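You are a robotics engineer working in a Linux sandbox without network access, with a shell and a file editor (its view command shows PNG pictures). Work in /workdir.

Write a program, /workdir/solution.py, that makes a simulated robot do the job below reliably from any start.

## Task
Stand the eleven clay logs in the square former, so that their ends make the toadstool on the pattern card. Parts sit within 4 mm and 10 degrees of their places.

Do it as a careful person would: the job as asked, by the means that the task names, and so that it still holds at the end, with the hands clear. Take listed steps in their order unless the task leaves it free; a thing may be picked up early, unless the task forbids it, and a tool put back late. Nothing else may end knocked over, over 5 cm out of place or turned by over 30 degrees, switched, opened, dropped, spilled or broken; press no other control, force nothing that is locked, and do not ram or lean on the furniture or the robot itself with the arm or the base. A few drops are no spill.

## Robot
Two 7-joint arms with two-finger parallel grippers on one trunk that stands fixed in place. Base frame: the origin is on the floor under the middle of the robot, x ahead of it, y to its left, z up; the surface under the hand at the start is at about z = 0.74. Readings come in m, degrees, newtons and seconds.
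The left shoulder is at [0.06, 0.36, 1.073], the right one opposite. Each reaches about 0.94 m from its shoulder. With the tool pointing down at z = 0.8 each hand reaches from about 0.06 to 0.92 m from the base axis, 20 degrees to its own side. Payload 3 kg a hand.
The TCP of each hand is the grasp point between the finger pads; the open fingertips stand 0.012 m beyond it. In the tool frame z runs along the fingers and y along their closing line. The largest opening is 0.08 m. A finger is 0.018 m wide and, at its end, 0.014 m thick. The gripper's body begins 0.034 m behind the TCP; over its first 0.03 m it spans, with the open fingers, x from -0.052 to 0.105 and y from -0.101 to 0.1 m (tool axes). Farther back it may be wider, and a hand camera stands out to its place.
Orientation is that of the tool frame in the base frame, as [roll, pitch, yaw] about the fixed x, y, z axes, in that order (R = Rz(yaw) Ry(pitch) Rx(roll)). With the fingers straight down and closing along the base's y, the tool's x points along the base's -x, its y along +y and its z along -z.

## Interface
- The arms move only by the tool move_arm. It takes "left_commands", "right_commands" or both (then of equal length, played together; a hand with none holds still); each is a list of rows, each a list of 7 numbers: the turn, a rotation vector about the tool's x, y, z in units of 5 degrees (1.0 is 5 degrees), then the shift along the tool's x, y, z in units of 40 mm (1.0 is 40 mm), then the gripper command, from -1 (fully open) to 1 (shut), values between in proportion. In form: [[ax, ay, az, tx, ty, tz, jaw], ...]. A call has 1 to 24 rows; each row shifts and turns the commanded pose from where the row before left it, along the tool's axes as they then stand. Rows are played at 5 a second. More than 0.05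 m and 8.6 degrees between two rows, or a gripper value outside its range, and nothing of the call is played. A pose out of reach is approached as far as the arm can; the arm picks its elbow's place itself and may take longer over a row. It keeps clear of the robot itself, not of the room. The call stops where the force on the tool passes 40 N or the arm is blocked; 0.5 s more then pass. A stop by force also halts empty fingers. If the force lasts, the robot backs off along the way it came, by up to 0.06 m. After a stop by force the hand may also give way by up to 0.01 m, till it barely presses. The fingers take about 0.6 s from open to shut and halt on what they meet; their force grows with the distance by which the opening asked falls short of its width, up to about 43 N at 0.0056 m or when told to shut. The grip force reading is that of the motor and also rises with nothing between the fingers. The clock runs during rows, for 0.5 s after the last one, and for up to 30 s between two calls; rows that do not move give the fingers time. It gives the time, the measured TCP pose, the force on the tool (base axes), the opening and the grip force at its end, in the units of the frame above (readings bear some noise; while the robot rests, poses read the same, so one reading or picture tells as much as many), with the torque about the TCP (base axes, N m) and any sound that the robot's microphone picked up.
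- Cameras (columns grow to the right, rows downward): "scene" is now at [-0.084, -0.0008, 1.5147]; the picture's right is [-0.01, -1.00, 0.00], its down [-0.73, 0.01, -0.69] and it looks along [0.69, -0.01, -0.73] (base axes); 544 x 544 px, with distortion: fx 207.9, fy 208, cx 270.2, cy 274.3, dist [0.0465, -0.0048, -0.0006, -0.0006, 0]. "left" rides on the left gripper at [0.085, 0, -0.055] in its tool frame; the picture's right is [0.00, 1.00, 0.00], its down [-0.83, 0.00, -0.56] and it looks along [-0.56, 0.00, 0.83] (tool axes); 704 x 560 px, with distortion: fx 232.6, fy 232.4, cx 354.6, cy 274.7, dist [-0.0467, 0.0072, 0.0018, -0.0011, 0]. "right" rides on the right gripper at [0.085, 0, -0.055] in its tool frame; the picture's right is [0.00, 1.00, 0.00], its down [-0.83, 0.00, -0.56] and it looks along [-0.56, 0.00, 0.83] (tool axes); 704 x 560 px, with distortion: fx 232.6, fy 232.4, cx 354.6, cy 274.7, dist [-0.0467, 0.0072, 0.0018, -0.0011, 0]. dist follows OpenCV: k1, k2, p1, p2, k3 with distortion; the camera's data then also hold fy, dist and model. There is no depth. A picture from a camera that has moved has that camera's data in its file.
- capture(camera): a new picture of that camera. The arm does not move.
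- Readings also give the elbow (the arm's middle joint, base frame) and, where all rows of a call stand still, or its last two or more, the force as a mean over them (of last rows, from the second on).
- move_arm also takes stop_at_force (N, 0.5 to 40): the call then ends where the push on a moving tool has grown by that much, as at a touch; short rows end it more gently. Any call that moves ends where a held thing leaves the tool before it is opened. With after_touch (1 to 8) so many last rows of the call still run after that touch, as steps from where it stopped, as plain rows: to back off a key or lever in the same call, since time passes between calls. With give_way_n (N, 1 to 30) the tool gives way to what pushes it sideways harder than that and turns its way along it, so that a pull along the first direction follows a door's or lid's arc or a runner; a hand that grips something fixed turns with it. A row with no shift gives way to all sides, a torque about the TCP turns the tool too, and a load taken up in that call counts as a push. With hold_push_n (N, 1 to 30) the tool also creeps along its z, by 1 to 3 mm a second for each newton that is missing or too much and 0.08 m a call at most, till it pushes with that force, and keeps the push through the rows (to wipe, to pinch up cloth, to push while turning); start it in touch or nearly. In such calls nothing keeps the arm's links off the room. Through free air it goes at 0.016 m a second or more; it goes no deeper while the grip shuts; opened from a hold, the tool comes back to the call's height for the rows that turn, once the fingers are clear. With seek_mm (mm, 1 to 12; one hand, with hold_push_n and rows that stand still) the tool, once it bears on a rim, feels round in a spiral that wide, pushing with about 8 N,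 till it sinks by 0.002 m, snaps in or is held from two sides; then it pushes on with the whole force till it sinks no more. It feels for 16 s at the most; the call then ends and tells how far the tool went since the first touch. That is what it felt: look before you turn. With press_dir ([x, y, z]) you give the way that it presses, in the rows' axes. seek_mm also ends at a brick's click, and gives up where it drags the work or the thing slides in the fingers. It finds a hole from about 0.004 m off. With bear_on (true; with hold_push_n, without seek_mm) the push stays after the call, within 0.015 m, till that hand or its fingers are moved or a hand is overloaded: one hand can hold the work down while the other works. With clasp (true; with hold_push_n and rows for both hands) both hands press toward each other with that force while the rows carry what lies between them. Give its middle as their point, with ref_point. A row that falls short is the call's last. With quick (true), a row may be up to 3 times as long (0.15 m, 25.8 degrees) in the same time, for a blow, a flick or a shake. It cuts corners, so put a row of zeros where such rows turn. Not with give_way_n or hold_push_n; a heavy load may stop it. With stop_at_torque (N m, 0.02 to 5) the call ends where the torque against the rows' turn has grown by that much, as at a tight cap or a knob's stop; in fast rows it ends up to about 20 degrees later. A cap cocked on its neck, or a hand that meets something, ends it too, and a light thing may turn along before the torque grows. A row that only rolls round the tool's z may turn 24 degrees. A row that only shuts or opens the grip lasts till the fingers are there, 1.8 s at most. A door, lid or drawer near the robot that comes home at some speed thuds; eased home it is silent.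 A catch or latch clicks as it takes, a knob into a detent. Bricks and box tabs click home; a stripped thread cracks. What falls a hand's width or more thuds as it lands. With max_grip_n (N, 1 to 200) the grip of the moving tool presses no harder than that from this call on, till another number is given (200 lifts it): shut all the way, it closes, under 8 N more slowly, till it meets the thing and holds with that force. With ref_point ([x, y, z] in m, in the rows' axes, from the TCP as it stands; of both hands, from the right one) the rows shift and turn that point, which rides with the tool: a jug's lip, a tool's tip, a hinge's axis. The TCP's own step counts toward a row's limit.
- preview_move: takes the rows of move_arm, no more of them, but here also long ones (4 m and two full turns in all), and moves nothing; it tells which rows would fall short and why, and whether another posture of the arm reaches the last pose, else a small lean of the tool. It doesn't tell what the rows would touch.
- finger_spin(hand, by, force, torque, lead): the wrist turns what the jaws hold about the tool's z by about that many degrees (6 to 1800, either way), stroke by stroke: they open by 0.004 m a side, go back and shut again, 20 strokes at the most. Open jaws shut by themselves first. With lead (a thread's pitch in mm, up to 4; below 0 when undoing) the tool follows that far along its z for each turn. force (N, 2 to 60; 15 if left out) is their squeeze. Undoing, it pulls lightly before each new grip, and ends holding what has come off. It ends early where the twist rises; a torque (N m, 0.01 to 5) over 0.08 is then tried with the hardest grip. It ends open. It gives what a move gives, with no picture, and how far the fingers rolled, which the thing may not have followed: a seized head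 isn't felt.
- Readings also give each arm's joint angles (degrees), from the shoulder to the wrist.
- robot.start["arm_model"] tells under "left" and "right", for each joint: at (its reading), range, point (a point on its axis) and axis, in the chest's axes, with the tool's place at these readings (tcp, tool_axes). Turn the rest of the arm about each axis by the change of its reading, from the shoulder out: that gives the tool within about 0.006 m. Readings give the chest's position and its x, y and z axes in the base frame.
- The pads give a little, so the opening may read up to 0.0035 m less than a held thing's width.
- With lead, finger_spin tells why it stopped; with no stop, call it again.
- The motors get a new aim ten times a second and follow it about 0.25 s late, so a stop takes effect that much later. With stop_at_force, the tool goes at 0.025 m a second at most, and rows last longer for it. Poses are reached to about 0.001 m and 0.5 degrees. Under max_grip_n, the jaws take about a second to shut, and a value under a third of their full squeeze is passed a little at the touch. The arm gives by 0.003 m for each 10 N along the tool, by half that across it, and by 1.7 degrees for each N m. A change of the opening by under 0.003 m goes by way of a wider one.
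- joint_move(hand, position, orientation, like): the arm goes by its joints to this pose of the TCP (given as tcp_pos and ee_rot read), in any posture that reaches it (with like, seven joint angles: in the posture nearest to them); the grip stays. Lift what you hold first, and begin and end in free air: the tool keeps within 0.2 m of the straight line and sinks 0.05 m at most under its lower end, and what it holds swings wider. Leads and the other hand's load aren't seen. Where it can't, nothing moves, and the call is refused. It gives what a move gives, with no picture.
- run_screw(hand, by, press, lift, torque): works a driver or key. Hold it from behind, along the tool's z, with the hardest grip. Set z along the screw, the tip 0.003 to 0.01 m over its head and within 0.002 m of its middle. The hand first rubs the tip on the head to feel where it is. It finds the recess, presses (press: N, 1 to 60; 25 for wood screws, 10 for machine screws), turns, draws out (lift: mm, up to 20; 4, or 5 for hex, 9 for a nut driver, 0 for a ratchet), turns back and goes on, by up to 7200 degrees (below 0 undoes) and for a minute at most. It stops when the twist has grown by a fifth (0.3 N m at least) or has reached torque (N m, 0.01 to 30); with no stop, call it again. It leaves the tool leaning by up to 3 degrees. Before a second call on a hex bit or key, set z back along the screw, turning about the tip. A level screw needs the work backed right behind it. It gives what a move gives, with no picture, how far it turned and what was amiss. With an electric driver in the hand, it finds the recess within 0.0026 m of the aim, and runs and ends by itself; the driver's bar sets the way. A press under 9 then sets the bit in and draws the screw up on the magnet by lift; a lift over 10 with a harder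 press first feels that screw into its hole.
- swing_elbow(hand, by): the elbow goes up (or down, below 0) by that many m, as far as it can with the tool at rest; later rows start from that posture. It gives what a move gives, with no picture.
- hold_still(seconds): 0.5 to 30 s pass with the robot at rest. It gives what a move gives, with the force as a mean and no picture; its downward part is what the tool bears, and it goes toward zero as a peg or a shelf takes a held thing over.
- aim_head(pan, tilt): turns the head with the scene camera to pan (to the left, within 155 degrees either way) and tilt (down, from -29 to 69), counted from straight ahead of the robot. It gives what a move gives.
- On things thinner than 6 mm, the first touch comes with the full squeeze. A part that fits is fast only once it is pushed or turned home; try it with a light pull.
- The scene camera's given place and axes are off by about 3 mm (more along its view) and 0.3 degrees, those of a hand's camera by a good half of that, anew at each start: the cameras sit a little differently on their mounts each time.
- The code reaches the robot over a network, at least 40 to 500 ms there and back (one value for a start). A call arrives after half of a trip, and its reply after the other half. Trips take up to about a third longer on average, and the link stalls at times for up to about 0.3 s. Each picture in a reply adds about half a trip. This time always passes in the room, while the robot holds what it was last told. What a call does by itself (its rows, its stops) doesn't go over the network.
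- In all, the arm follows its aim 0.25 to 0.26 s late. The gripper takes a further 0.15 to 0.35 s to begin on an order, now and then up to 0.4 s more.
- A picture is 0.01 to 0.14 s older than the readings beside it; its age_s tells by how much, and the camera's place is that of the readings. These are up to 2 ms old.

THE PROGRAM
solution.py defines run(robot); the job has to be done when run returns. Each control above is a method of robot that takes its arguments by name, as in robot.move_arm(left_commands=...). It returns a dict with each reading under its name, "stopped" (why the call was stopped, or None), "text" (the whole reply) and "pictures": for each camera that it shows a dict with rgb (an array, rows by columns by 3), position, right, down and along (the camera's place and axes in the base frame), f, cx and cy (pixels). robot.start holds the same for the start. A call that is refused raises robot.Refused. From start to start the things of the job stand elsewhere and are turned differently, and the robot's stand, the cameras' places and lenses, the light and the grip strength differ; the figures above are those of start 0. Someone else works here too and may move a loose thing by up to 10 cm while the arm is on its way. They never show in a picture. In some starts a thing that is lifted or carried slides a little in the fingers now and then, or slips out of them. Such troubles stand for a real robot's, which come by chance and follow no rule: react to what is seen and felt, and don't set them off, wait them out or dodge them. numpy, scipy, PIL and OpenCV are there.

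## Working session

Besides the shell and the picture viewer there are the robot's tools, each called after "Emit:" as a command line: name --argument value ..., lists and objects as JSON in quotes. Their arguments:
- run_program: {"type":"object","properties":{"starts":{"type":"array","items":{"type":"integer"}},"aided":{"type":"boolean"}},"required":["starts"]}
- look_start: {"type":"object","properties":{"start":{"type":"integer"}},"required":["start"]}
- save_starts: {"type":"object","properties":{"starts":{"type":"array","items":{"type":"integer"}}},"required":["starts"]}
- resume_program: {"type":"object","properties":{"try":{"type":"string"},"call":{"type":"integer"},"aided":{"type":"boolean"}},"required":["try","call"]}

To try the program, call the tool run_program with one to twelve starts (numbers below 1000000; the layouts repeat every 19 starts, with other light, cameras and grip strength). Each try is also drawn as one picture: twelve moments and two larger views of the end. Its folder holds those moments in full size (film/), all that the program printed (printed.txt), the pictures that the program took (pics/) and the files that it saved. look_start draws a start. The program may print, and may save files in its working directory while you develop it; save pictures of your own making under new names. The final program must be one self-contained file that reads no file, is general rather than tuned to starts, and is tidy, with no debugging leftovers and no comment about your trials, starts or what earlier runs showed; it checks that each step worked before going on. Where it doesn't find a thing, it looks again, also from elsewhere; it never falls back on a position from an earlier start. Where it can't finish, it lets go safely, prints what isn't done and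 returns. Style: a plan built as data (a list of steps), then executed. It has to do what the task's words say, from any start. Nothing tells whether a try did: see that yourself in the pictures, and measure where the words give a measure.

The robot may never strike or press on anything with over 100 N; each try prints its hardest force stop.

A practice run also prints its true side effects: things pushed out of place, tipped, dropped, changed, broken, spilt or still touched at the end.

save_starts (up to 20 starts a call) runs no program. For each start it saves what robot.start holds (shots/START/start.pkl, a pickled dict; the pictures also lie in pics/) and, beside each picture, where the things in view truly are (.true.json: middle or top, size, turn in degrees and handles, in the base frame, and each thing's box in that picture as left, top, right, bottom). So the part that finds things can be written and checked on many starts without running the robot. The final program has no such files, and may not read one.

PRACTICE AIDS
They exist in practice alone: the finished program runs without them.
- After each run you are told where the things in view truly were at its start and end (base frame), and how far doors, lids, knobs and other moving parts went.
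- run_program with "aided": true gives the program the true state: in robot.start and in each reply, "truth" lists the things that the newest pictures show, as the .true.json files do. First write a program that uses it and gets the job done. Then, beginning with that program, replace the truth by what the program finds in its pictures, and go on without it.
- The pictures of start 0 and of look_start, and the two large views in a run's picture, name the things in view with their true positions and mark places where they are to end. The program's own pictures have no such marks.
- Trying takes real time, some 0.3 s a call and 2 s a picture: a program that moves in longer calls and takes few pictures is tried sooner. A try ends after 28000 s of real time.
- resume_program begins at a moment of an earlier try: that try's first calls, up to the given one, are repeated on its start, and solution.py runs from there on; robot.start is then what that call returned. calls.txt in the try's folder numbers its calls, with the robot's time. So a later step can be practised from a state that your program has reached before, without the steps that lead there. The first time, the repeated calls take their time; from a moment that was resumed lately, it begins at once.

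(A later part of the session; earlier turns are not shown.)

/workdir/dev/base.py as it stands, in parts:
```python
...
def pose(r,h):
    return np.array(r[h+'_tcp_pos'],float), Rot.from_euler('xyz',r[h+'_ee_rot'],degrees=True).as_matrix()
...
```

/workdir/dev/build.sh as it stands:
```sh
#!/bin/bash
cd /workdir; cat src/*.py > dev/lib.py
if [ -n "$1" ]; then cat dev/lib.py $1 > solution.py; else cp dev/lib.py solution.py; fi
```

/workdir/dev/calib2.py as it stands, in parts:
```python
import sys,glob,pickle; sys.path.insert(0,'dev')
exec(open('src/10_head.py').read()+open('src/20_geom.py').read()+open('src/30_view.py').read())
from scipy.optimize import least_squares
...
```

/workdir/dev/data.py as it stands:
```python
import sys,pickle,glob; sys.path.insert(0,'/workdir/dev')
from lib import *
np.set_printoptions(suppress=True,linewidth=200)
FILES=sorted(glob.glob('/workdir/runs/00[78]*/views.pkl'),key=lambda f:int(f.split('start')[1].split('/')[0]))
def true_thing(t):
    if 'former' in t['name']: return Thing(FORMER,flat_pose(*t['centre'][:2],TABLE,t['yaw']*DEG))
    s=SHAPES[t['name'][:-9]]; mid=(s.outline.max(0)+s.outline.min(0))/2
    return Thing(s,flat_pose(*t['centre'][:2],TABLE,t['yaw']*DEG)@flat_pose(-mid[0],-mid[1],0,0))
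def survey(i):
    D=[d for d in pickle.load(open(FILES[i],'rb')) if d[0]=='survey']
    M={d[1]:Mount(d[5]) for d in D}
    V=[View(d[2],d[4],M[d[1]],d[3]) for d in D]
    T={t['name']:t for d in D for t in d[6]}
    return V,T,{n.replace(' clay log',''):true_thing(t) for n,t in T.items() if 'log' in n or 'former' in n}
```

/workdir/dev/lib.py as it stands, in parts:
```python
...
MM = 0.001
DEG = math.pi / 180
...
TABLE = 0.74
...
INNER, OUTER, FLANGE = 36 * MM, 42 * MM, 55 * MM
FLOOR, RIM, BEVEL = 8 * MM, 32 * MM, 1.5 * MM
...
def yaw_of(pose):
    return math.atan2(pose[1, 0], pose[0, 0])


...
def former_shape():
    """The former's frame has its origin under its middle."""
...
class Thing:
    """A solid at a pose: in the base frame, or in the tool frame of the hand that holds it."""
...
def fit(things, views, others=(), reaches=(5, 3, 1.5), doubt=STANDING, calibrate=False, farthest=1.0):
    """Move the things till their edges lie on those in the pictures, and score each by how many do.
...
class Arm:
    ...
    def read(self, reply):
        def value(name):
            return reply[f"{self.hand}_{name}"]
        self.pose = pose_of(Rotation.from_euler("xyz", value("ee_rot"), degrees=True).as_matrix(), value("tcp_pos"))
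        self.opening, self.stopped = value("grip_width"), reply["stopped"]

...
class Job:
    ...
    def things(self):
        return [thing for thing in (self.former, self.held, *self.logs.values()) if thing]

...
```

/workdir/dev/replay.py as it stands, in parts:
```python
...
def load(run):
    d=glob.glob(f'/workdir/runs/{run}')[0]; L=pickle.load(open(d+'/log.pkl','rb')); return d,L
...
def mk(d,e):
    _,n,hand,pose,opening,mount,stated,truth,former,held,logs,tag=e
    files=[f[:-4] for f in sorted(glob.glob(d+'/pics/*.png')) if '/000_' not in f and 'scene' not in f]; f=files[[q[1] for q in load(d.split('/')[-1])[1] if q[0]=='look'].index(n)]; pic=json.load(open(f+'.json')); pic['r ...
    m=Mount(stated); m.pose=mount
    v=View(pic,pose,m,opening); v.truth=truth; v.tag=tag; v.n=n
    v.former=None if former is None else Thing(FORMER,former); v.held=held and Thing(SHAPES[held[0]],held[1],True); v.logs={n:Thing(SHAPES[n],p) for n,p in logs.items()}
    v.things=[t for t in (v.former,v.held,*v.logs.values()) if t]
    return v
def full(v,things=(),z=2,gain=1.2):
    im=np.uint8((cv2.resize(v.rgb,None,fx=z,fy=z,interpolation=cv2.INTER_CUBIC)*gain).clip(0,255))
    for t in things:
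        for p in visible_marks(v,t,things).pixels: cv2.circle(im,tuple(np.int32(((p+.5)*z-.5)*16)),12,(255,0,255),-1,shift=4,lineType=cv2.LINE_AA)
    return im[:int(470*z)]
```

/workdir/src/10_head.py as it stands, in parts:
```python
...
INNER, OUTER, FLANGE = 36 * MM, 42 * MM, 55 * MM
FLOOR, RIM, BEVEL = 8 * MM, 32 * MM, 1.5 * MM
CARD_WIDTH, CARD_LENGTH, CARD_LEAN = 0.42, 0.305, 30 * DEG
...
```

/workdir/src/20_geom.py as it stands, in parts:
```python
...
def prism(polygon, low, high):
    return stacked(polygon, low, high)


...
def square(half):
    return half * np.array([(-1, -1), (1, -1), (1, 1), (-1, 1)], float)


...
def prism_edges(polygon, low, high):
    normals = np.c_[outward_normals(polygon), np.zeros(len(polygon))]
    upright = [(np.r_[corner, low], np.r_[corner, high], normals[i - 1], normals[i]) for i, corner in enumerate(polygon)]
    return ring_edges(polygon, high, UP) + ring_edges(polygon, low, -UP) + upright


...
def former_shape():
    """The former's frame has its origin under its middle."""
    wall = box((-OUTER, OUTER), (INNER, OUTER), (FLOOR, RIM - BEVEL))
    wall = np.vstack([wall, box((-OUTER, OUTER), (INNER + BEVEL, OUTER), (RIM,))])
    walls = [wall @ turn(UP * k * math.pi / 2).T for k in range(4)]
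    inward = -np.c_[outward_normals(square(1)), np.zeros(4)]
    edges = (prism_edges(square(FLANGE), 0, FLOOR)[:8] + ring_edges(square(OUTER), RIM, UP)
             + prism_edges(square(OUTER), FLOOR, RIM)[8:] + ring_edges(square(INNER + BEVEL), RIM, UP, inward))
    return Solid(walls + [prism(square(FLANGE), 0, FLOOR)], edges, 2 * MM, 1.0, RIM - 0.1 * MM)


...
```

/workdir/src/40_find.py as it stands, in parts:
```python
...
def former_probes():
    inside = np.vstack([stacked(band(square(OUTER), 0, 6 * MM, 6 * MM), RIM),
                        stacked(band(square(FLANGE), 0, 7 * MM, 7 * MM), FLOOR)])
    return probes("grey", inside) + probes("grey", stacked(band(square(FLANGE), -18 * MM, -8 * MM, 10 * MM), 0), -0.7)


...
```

```bash
cd /workdir && cut -c1-260 runs/011_start12/printed.txt | head -90
```

```text
#18 survey [[83.1, 0.8, -53.8], [84.2, 2.9, -56.4]] 0.61 {} 11
#18 pick brown right firm pitch 0 w 11.0
   #20 log 0.87 (0.0 0.4 -0.0|0.0 0.0 0.5)
   width 10.5 (0.2 -0.0 0.6|0.0 0.0 0.0)
   #24 held 0.87 change (-0.4 0.7 -0.0|1.6 -0.0 0.1) err (-0.3 0.4 -0.0|1.4 -0.3 0.5) tilt2 at (0.2 -1.4 48.0|1.4 -0.3 0.3)
      former 0.73 moved 0.3 (-0.4 0.3 0.0|0.0 -0.0 0.5)
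   #26 held 0.85 change (-0.1 0.0 -0.0|0.0 -0.0 -0.0) err (-0.6 0.1 0.2|0.1 0.0 0.4) at (-0.6 1.7 28.2|0.1 0.0 -0.0)
      former 0.72 moved 0.1 (-0.3 0.4 0.0|0.0 -0.0 0.3)
   #31 STOP stopped in row 12 (right hand): the force on the tool changed by as much as was asked; the commanded pose now lies on the row's line, as far along as the tool got [0.6272, -0.0792, 0.7941] [0.9, 1.0, 0.2] []
      former 0.73 moved 0.2 (-0.1 0.5 0.0|0.0 -0.0 0.4)
   #35 in: brown 0.78(-0.9 0.4 0.0|-0.0 0.0 0.4)
      true: brown (0.9 0.1 2|-0 -0 -0.4)
#35 pick large red right firm pitch 0 w 28.0
   #37 log 0.81 (0.4 -0.2 -0.0|0.0 0.0 -0.1)
   width 27.6 (0.4 -0.0 0.5|0.0 0.0 0.0)
   #41 held 0.79 change (-0.4 -0.6 -0.0|-0.2 0.0 0.5) err (-0.1 -0.5 0.3|-0.1 0.1 1.1) at (-2.5 4.5 48.3|-0.1 0.1 0.7)
      former 0.73 moved 0.5 (-0.6 0.3 0.0|0.0 0.0 0.4)
   #43 held 0.73 change (-0.0 0.0 -0.0|0.1 -0.0 0.1) err (-0.2 -0.1 -0.3|0.0 0.1 0.7) at (0.9 -0.6 27.7|0.0 0.1 0.4)
      former 0.68 moved 0.1 (-0.5 0.2 0.0|0.0 0.0 0.5)
      former 0.69 moved 0.1 (-0.5 0.1 0.0|0.0 0.0 0.5)
   #52 in: large r 0.77(-1.1 0.7 0.0|-0.0 0.0 0.1)
      true: brown (0.6 0.5 2|-0 -0 -0.5) large r (0.2 0.6 2|-0 -0 -0.5)
#52 pick cream right firm pitch 0 w 17.0
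   #54 log 0.81 (0.6 -0.4 0.0|-0.0 0.0 0.9)
   width 16.4 (-0.2 0.0 -0.3|0.0 0.0 0.0)
   #58 held 0.73 change (-0.0 -0.2 0.0|0.0 0.0 -0.3) err (0.5 -0.6 0.2|0.1 0.1 0.2) at (-0.1 -5.6 48.2|0.1 0.1 -0.2)
      former 0.66 moved 0.3 (-0.5 0.4 0.0|0.0 0.0 0.4)
   #60 held 0.72 change (-0.2 -0.3 0.0|0.1 0.0 -0.3) err (-0.3 -0.9 0.0|0.2 0.1 -0.1) at (-0.3 0.2 28.0|0.2 0.1 -0.4)
      former 0.63 moved 0.1 (-0.4 0.4 0.0|0.0 0.0 0.4)
   #63 STOP stopped in row 7 (right hand): the force on the tool changed by as much as was asked; the commanded pose now lies on the row's line, as far along as the tool got [0.6125, -0.0818, 0.8021] [0.2, -0.4, -0.1] []
      former 0.69 moved 0.1 (-0.4 0.5 0.0|0.0 0.0 0.5)
   #67 in: cream 0.68(-0.4 -0.4 0.0|0.0 -0.0 -1.3)
      true: brown (1.2 1.4 2|-0 -0 -0.5) large r (0.6 0.5 2|-0 -0 -0.5) cream (2.1 0.5 2|-0 -0 -2.5)
#67 pick small red right firm pitch 0 w 22.5
   #69 log 0.85 (0.7 0.3 -0.0|-0.0 0.0 -0.5)
   width 21.3 (-0.3 0.0 -0.3|0.0 0.0 0.0)
   #74 held 0.74 change (-0.5 0.6 -0.0|0.1 -0.0 -0.1) err (0.2 0.6 -0.1|0.5 -0.0 -0.2) tilt1 at (-5.1 2.1 47.9|0.5 0.0 0.4)
      former 0.59 moved 0.5 (0.1 0.4 0.0|0.0 0.0 0.1)
   #76 held 0.83 change (0.1 0.0 -0.0|-0.0 0.0 0.1) err (-0.3 0.0 0.1|-0.4 -0.4 -0.0) tilt1 at (0.3 0.5 28.1|-0.4 -0.4 -0.2)
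      former 0.54 moved 0.3 (0.2 0.1 0.0|0.0 0.0 -0.2)
   #81 STOP stopped in row 8 (right hand): the force on the tool changed by as much as was asked; the commanded pose now lies on the row's line, as far along as the tool got [0.6388, -0.0567, 0.8022] [-0.8, 0.2, 0.4] []
      former 0.53 moved 0.1 (0.1 0.0 0.0|0.0 0.0 -0.3)
   #85 in: small r 0.71(2.4 -0.1 0.0|-0.0 0.0 3.0)
      true: brown (0.4 -0.1 2|-0 -0 1.3) large r (1 0.7 2|-0 -0 1.3) cream (1.8 0 2|-0 -0 -0.7) small r (1 -0.8 2|-0 -0 3.3)
#85 pick medium red right firm pitch 0 w 22.7
   #88 log 0.89 (-0.1 -0.0 -0.0|0.0 -0.0 1.1)
   width 22.0 (-0.0 0.0 0.5|0.0 0.0 0.0)
   #92 held 0.81 change (0.4 -0.1 -0.0|0.3 0.0 0.4) err (0.3 -0.7 0.6|0.5 0.1 0.8) at (4.7 2.3 47.6|0.5 0.1 0.1)
      former 0.65 moved 0.8 (-0.6 0.4 0.0|0.0 0.0 0.6)
   #94 held 0.79 change (-0.2 0.1 -0.0|-0.1 -0.0 -0.8) err (0.2 -0.2 0.3|-0.2 0.2 0.0) at (-0.5 0.5 28.3|-0.2 0.2 -0.5)
      former 0.65 moved 0.2 (-0.7 0.3 0.0|0.0 0.0 0.3)
   #99 STOP stopped in row 8 (right hand): the force on the tool changed by as much as was asked; the commanded pose now lies on the row's line, as far along as the tool got [0.6482, -0.0948, 0.8021] [0.3, -0.1, -0.1] []
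      former 0.64 moved 0.4 (-0.6 0.6 0.0|0.0 0.0 0.5)
   #103 in: medium  0.76(-1.7 0.3 0.0|0.0 -0.0 -0.5)
      true: brown (1.1 0.6 2|-0 -0 -0.5) large r (0.7 0.7 2|-0 -0 0.5) cream (2.5 1.7 2|-0 -0 -0.5) small r (0.7 0.3 2|-0 -0 0.5) medium  (-0.4 0.6 2|-0 -0 0.5)
#103 pick small blue right firm pitch 0 w 25.9
   #105 log 0.89 (-0.1 -0.3 0.0|0.0 -0.0 -0.2)
   width 25.5 (-0.0 0.3 0.0|0.0 0.0 0.0)
   #110 held 0.89 change (0.4 -0.3 -0.0|0.0 0.1 0.4) err (0.4 -0.2 0.0|-0.3 0.1 -0.2) at (-3.9 -3.3 47.0|-0.3 0.1 0.2)
      former 0.61 moved 0.5 (-0.3 0.2 0.0|0.0 0.0 0.2)
   #112 held 0.86 change (0.0 0.0 -0.0|-0.0 -0.0 -0.0) err (0.3 -0.2 0.3|0.1 -0.0 0.3) at (0.9 1.1 28.3|0.1 -0.0 0.0)
      former 0.58 moved 0.5 (-0.1 -0.2 0.0|0.0 0.0 0.2)
   #117 STOP stopped in row 8 (right hand): the force on the tool changed by as much as was asked; the commanded pose now lies on the row's line, as far along as the tool got [0.6155, -0.0603, 0.8021] [-0.5, -0.1, -0.3] []
      former 0.63 moved 0.2 (-0.3 -0.2 0.0|0.0 0.0 0.1)
   #121 in: small b 0.71(-0.1 0.0 0.0|-0.0 0.0 0.8)
      true: brown (3.6 1.5 2|-0 -0 -0.1) large r (-0.3 0.4 2|-0 -0 -0.1) cream (1.5 0.4 2|-0 -0 -0.1) small r (-1 1.9 2|-0 -0 -3.1) medium  (-1.4 0.4 2|-0 -0 -0.1) small b (0.4 2.2 2|-0 -0 0.9)
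#121 pick large blue right firm pitch 0 w 29.0
   #123 log 0.93 (0.4 -0.1 -0.0|0.0 -0.0 0.3)
   width 28.1 (0.0 -0.1 -0.8|0.0 0.0 0.0)
   #127 held 0.88 change (0.2 0.2 -0.0|-0.0 0.1 -0.1) err (-0.1 0.0 0.0|-0.3 0.1 0.1) at (4.0 -1.6 49.0|-0.3 0.1 -0.1)
      former 0.63 moved 0.6 (-0.5 0.4 0.0|0.0 0.0 -0.0)
   #129 held 0.81 change (0.1 0.1 0.0|-0.0 -0.1 0.3) err (0.1 0.5 -0.6|0.2 -0.1 0.3) tilt1 at (-1.0 0.5 27.4|0.2 -0.1 0.3)
      former 0.59 moved 0.5 (-0.0 0.1 0.0|0.0 0.0 -0.0)
   #134 STOP stopped in row 9 (right hand): the force on the tool changed by as much as was asked; the commanded pose now lies on the row's line, as far along as the tool got [0.621, -0.1042, 0.8022] [-0.1, -0.6, 0.4] []
      former 0.64 moved 0.5 (-0.5 0.1 0.0|0.0 0.0 -0.0)
   #138 in: large b 0.70(1.1 -1.6 0.0|-0.0 0.0 0.1)
      true: brown (1.7 1.2 2|-0 -0 0) large r (-0.9 0.8 2|-0 -0 0) cream (-1.1 1.3 2|-0 -0 0) small r (-0.7 2.1 2|-0 -0 -3) medium  (-1.1 0.7 2|-0 -0 0) small b (-0.2 2.6 2|-0 -0 1) large b (0.9 0.5 2|-0 -0 0)
#138 pick dark green right firm pitch 0 w 12.0
   #141 log 0.88 (-0.4 -0.3 -0.0|-0.0 0.0 -0.3)
   width 11.6 (0.4 -0.0 -0.2|0.0 0.0 0.0)
   #146 held 0.86 change (0.1 -0.4 -0.0|0.0 -0.0 0.3) err (-0.2 0.2 0.5|0.1 -0.1 0.4) at (-2.0 -4.5 47.5|0.1 -0.1 0.4)
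      former 0.58 moved 0.6 (-0.0 0.5 0.0|0.0 0.0 0.2)
   #148 held 0.79 change (-0.2 -0.1 0.0|-0.1 0.0 0.1) err (-0.4 -0.7 -0.5|0.0 -0.1 0.4) at (0.6 0.8 27.5|0.0 -0.1 0.2)
      former 0.57 moved 0.3 (-0.2 0.3 0.0|0.0 0.0 0.1)
   #153 STOP stopped in row 8 (right hand): the force on the tool changed by as much as was asked; the commanded pose now lies on the row's line, as far along as the tool got [0.5946, -0.073, 0.8023] [0.3, 0.2, -0.7] []
      former 0.60 moved 0.2 (-0.3 0.4 0.0|0.0 0.0 0.1)
   #157 in: dark gr 0.62(-1.0 1.0 0.0|0.0 -0.0 -0.1)
      true: brown (2 1.1 2|-0 -0 -0.1) large r (-0.6 0.7 2|-0 -0 -0.1) cream (-0.8 1.1 2|-0 -0 -1.1) small r (-0.4 2 2|-0 -0 -3.1) medium  (-0.8 0.5 2|-0 -0 -0.1) small b (0 2.5 2|-0 -0 -0.1) large b (0.1 0.5 2|-0 -0 -1.1) dark gr (1 1.8 2|-0 -0 -0.1)
#157 pick light green right firm pitch 0 w 12.0
   #159 log 0.88 (-0.4 -0.7 -0.0|-0.0 -0.0 0.4)
```

View /workdir/runs/011_start12/film.png

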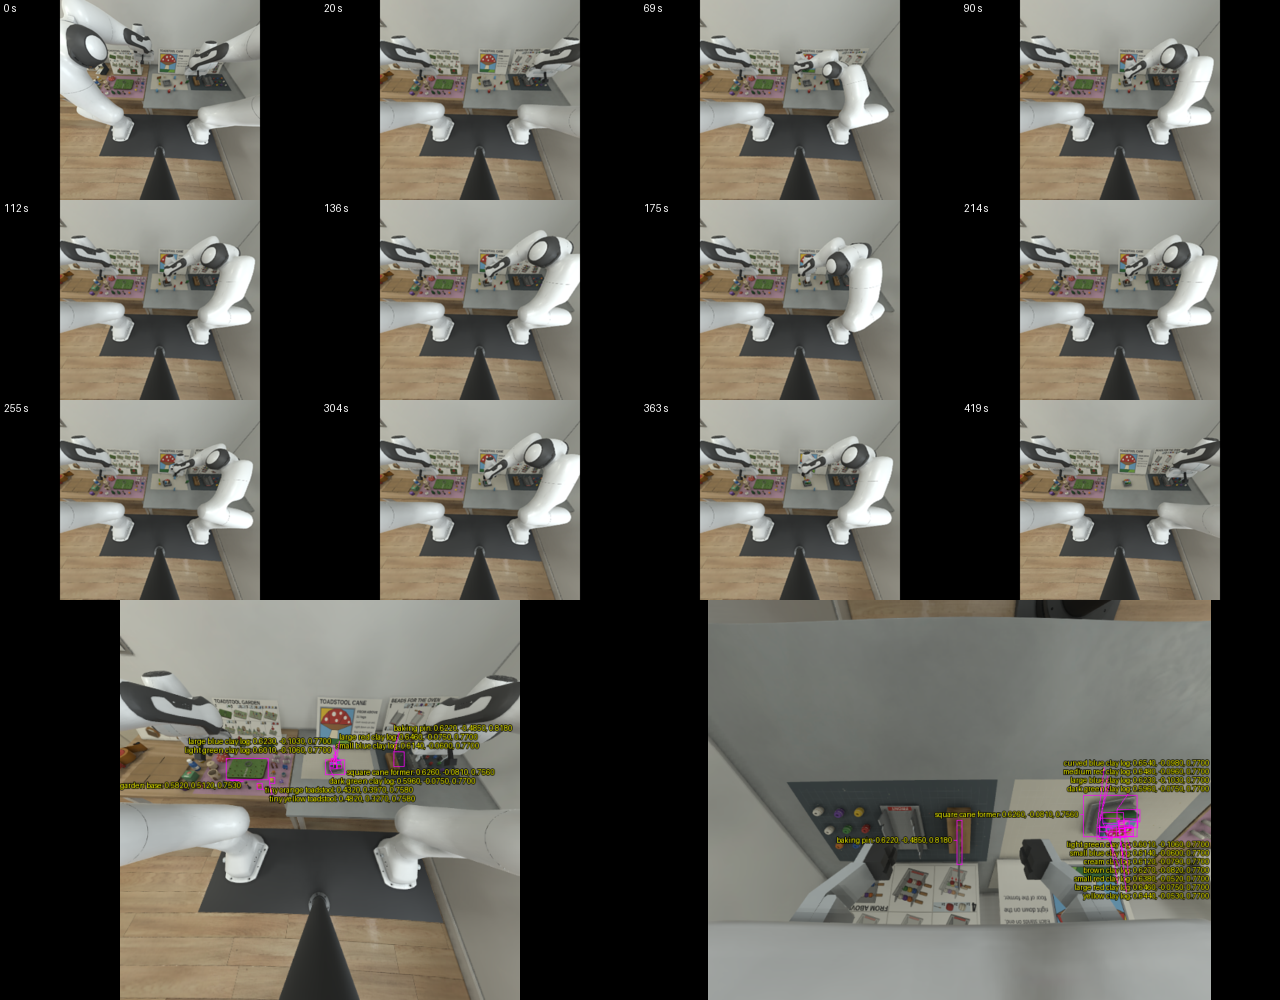

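```bash
cd /workdir && export OMP_NUM_THREADS=1 && cat dev/show.py dev/card.py; ls v | head -50; python - <<'E'
import sys; sys.path.insert(0,'dev')
from replay import *
d,L=load('011*'); E=[e for e in L if e[0]=='look']
v=mk(d,E[-1]); a=full(v,(),2)
best=None
for e in E:
    w=mk(d,e)
    if e[1] in (20,54): 
        if best is None: best=[]
        best.append(full(w,(),2)[::-1,::-1][:0] if 0 else full(w,(),1))
cv2.imwrite('v/a.png',a[...,::-1])
E
```

```text
import sys; sys.path.insert(0,'/workdir/dev')
from data import *
from PIL import Image
def crop(v,things,centre=None,half=90,z=4,marks=True,gain=1.0):
    c=v.project(centre if centre is not None else apply(things[0].seen_from(v),things[0].shape.middle)); x0,y0=np.int32(c)-half
    M=np.float32([[z,0,-x0*z+(z-1)/2],[0,z,-y0*z+(z-1)/2]])
    im=np.uint8((cv2.warpAffine(v.rgb,M,(2*half*z,2*half*z),flags=cv2.INTER_CUBIC)*gain).clip(0,255))
    if marks:
      for t in things:
        for p in visible_marks(v,t,things).pixels: cv2.circle(im,tuple(np.int32((M[:,:2]@p+M[:,2])*16)),16,(255,0,0) if t.shape is FORMER else (0,0,0),-1,shift=4,lineType=cv2.LINE_AA)
    return im
def grid(ims,n,path):
    ims=ims+[ims[0]*0]*(-len(ims)%n)
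    Image.fromarray(np.vstack([np.hstack(ims[i:i+n]) for i in range(0,len(ims),n)])).save(path)
import sys; sys.path.insert(0,'dev')
from cam import *
p=load('runs/002_start0/pics/002_right.png'); q=load('runs/002_start0/pics/004_right.png')
def px(pts,x0,y0): 
    a=(np.array(pts,float)+.5)/4-.5+[x0,y0]; return np.c_[703-a[:,0],559-a[:,1]]
A=px([(114,99),(817,96),(868,817),(74,807)],270,140)
B=px([(1070-960,56),(1841-960,54),(1925-960,842),(1020-960,834)],265,110)
def und(p,uv):
    K,D=KD(p); return cv2.undistortPoints(uv.reshape(-1,1,2),K,D).reshape(-1,2)
pts={'ytop':(388,98),'btop':(527,97),'l2':(274,143),'r2':(646,141),'l1':(161,241),'L':(100,362),'R':(831,365),'b1':(309,362),'b2':(527,363),'s1':(370,481),'s2':(528,482),'s3':(306,667),'s4':(543,671),'gL':(83,665),'gR':(857,674),'g1':(596,673),'g2':(505,814)}
S=np.array([(0,1),(1,1),(1,0),(0,0)],np.float32)
for (pp,C,pts,o) in [(p,A,pts,(270,140)),(q,B,{'ytop':(1380-960,54),'btop':(1530-960,53),'l2':(1248-960,100),'r2':(1662-960,99),'l1':(1123-960,207),'L':(1053-960,340),'R':(1874-960,342),'b1':(1290-960,338),'b2':(1532-960,339),'s1':(1356-960,466),'s2':(1537-960,467),'s3':(1285-960,677),'s4':(1557-960,679),'gL':(1029-960,676),'gR':(1908-960,681),'g1':(1617-960,680),'g2':(1514-960,839)},(265,110))]:
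    H=cv2.getPerspectiveTransform(und(pp,C).astype(np.float32),S)
    for k,v in pts.items():
        u=cv2.perspectiveTransform(und(pp,px([v],*o)).reshape(-1,1,2),H).ravel()
        print(k,np.round(u,3),np.round((u-.5)*72,1),np.round((u-.5)*70,1))
a.png
b.png
cardr.png
cls.png
col.png
f.png
s4.png
sc4.png
scenes.png
```

View /workdir/v/a.png

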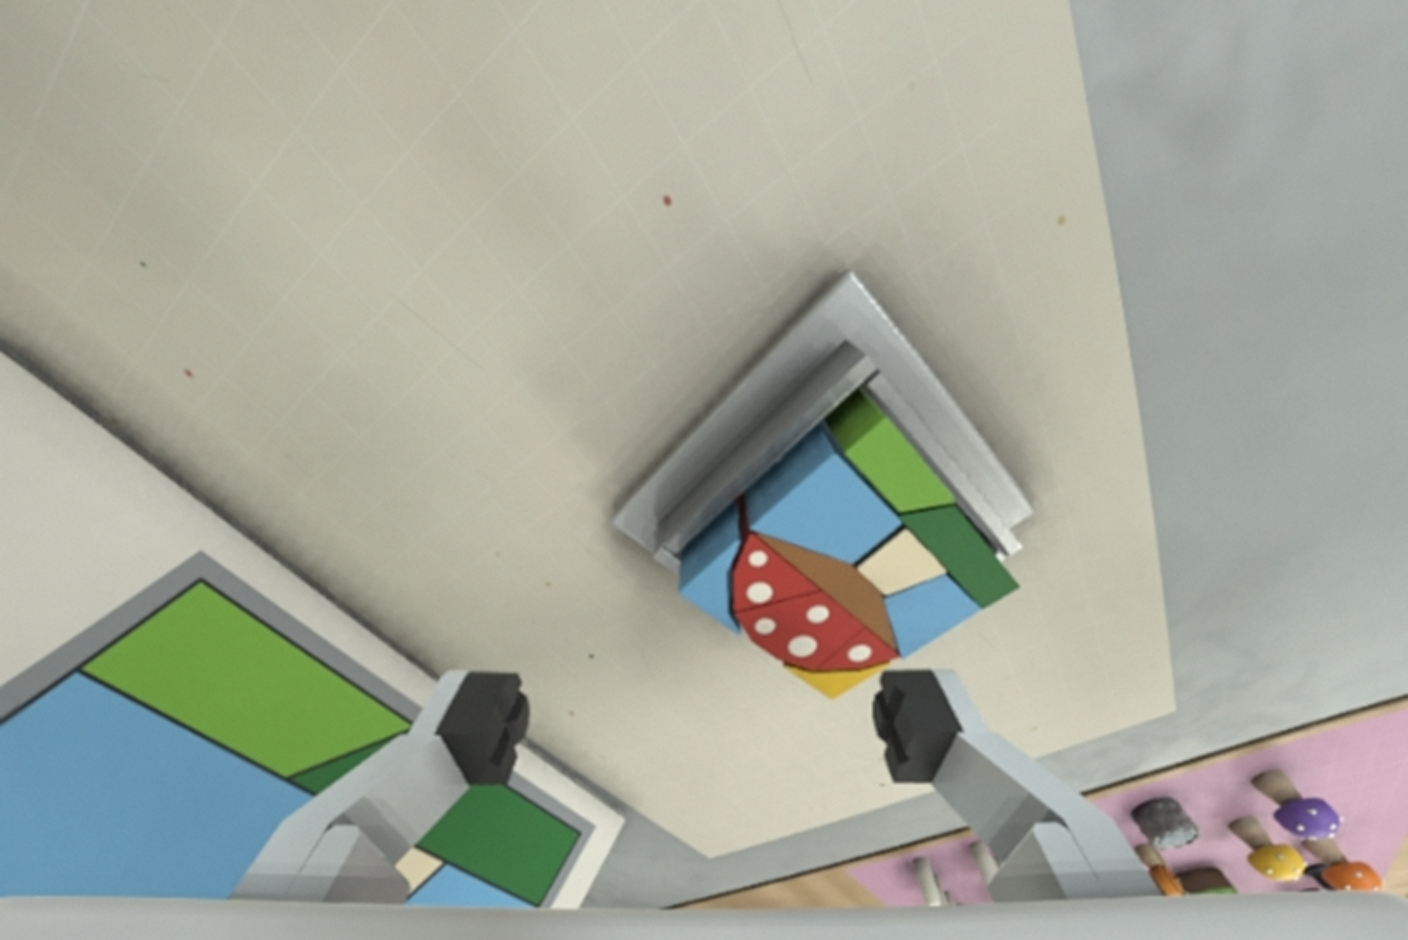

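View /workdir/v/cardr.png

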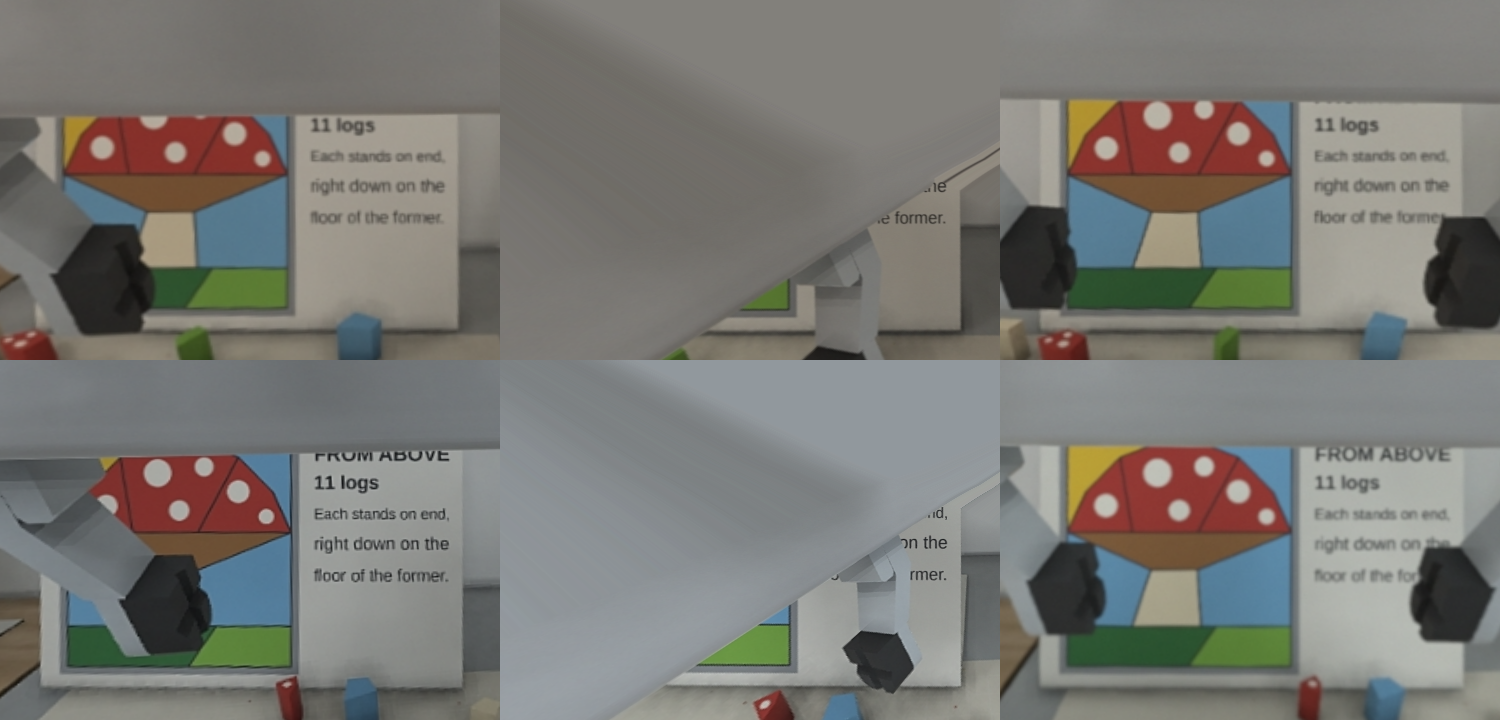

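```bash
cd /workdir && export OMP_NUM_THREADS=1 && cat > dev/e8.py <<'E'
import sys; sys.path.insert(0,'dev')
from replay import *
import lib
d,L=load('011*'); E=[e for e in L if e[0]=='look']
V=[mk(d,e) for e in E if e[-1] in('look','let_go')][::2]
for v in V:
    for l in v.logs.values():
        if l.pose[2,3]>TABLE+0.005: l.pose[2,3]=TABLE+0.010
def test(**k):
    old={n:getattr(lib,n) for n in k}
    for n,x in k.items(): setattr(lib,n,x*MM)
    S=lib.former_shape(); R=[]
    for v in V:
        t=Thing(S,v.former.pose); fit([t],[v],v.things[1:],(3,2,1.5)); R.append([t.score,*(t.pose[:2,3]*1e3),yaw_of(t.pose)/DEG])
    R=np.array(R); print(k,np.round(R.mean(0),3),np.round(R.std(0),2))
    for n,x in old.items(): setattr(lib,n,x)
for f in (6,7,8,9,10): test(FLOOR=f)
for f in (54,56): test(FLANGE=f)
for f in (41.5,42.5): test(OUTER=f)
for f in (1,2,2.5,3): test(BEVEL=f)
for f in (31,33): test(RIM=f)
E
python dev/e8.py
```

```text
{'FLOOR': 6} [  0.563 625.578 -80.74  -76.884] [0.05 0.24 0.26 0.18]
{'FLOOR': 7} [  0.59  625.618 -80.689 -76.906] [0.05 0.23 0.28 0.25]
{'FLOOR': 8} [  0.628 625.662 -80.689 -76.821] [0.06 0.26 0.24 0.27]
{'FLOOR': 9} [  0.633 625.677 -80.811 -76.79 ] [0.05 0.28 0.22 0.15]
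{'FLOOR': 10} [  0.589 625.698 -80.907 -76.839] [0.05 0.32 0.17 0.1 ]
{'FLANGE': 54} [  0.58  625.515 -80.909 -76.838] [0.07 0.35 0.23 0.21]
{'FLANGE': 56} [  0.512 625.617 -80.914 -76.85 ] [0.06 0.25 0.19 0.13]
{'OUTER': 41.5} [  0.505 625.595 -80.68  -76.701] [0.04 0.33 0.37 0.25]
{'OUTER': 42.5} [  0.616 625.644 -80.546 -76.77 ] [0.04 0.35 0.24 0.1 ]
{'BEVEL': 1} [  0.567 625.777 -80.762 -76.758] [0.04 0.33 0.29 0.27]
{'BEVEL': 2} [  0.597 625.615 -80.667 -76.712] [0.04 0.34 0.34 0.21]
{'BEVEL': 2.5} [  0.521 625.712 -80.661 -76.729] [0.05 0.35 0.37 0.24]
{'BEVEL': 3} [  0.479 625.702 -80.666 -76.739] [0.04 0.33 0.33 0.26]
{'RIM': 31} [  0.57  625.683 -80.591 -76.721] [0.03 0.42 0.43 0.15]
{'RIM': 33} [  0.555 625.78  -80.907 -76.976] [0.08 0.22 0.36 0.29]
```

```bash
cd /workdir && export OMP_NUM_THREADS=1 && python - <<'E'
p='src/10_head.py'; s=open(p).read()
s=s.replace("FLOOR, RIM, BEVEL = 8 * MM, 32 * MM, 1.5 * MM","LEDGE, FLOOR, RIM, BEVEL = 8.5 * MM, 10 * MM, 32 * MM, 1.5 * MM")
open(p,'w').write(s)
p='src/20_geom.py'; s=open(p).read()
s=s.replace("(FLOOR, RIM - BEVEL))","(LEDGE, RIM - BEVEL))").replace("prism_edges(square(FLANGE), 0, FLOOR)","prism_edges(square(FLANGE), 0, LEDGE)").replace("prism_edges(square(OUTER), FLOOR, RIM)","prism_edges(square(OUTER), LEDGE, RIM)").replace("prism(square(FLANGE), 0, FLOOR)","prism(square(FLANGE), 0, LEDGE)")
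open(p,'w').write(s)
p='src/40_find.py'; s=open(p).read()
s=s.replace("7 * MM, 7 * MM), FLOOR)","7 * MM, 7 * MM), LEDGE)")
open(p,'w').write(s)
E
dev/build.sh dev/t_log.py
python - <<'E'
s=open('/workdir/dev/e8.py').read()
s=s[:s.index('for f in (6')]+'''
test()
for f in (54.5,55.5): test(FLANGE=f)
for f in (42.2,42.4): test(OUTER=f)
test(OUTER=42.2,RIM=32.3); test(OUTER=42.2,RIM=31.7);test(OUTER=42.2,BEVEL=1.7);test(OUTER=42.2,BEVEL=1.3); test(FLANGE=54.5,LEDGE=9.5); test(FLANGE=54.7,LEDGE=9)
'''
open('/workdir/dev/e8.py','w').write(s)
E
python dev/e8.py
```

```text
{} [  0.637 625.686 -80.733 -76.776] [0.05 0.27 0.23 0.21]
{'FLANGE': 54.5} [  0.643 625.668 -80.91  -76.851] [0.04 0.25 0.13 0.08]
{'FLANGE': 55.5} [  0.533 625.662 -80.744 -77.002] [0.07 0.29 0.31 0.37]
{'OUTER': 42.2} [  0.664 625.683 -80.709 -76.787] [0.05 0.27 0.23 0.12]
{'OUTER': 42.4} [  0.642 625.688 -80.633 -76.794] [0.04 0.3  0.23 0.08]
{'OUTER': 42.2, 'RIM': 32.3} [  0.64  625.712 -80.747 -76.788] [0.06 0.27 0.2  0.17]
{'OUTER': 42.2, 'RIM': 31.7} [  0.669 625.67  -80.67  -76.781] [0.04 0.3  0.28 0.1 ]
{'OUTER': 42.2, 'BEVEL': 1.7} [  0.666 625.647 -80.698 -76.78 ] [0.05 0.28 0.26 0.11]
{'OUTER': 42.2, 'BEVEL': 1.3} [  0.643 625.721 -80.726 -76.755] [0.05 0.29 0.22 0.15]
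{'FLANGE': 54.5, 'LEDGE': 9.5} [  0.637 625.774 -80.886 -76.766] [0.04 0.27 0.2  0.16]
{'FLANGE': 54.7, 'LEDGE': 9} [  0.664 625.755 -80.891 -76.766] [0.04 0.25 0.15 0.09]
```

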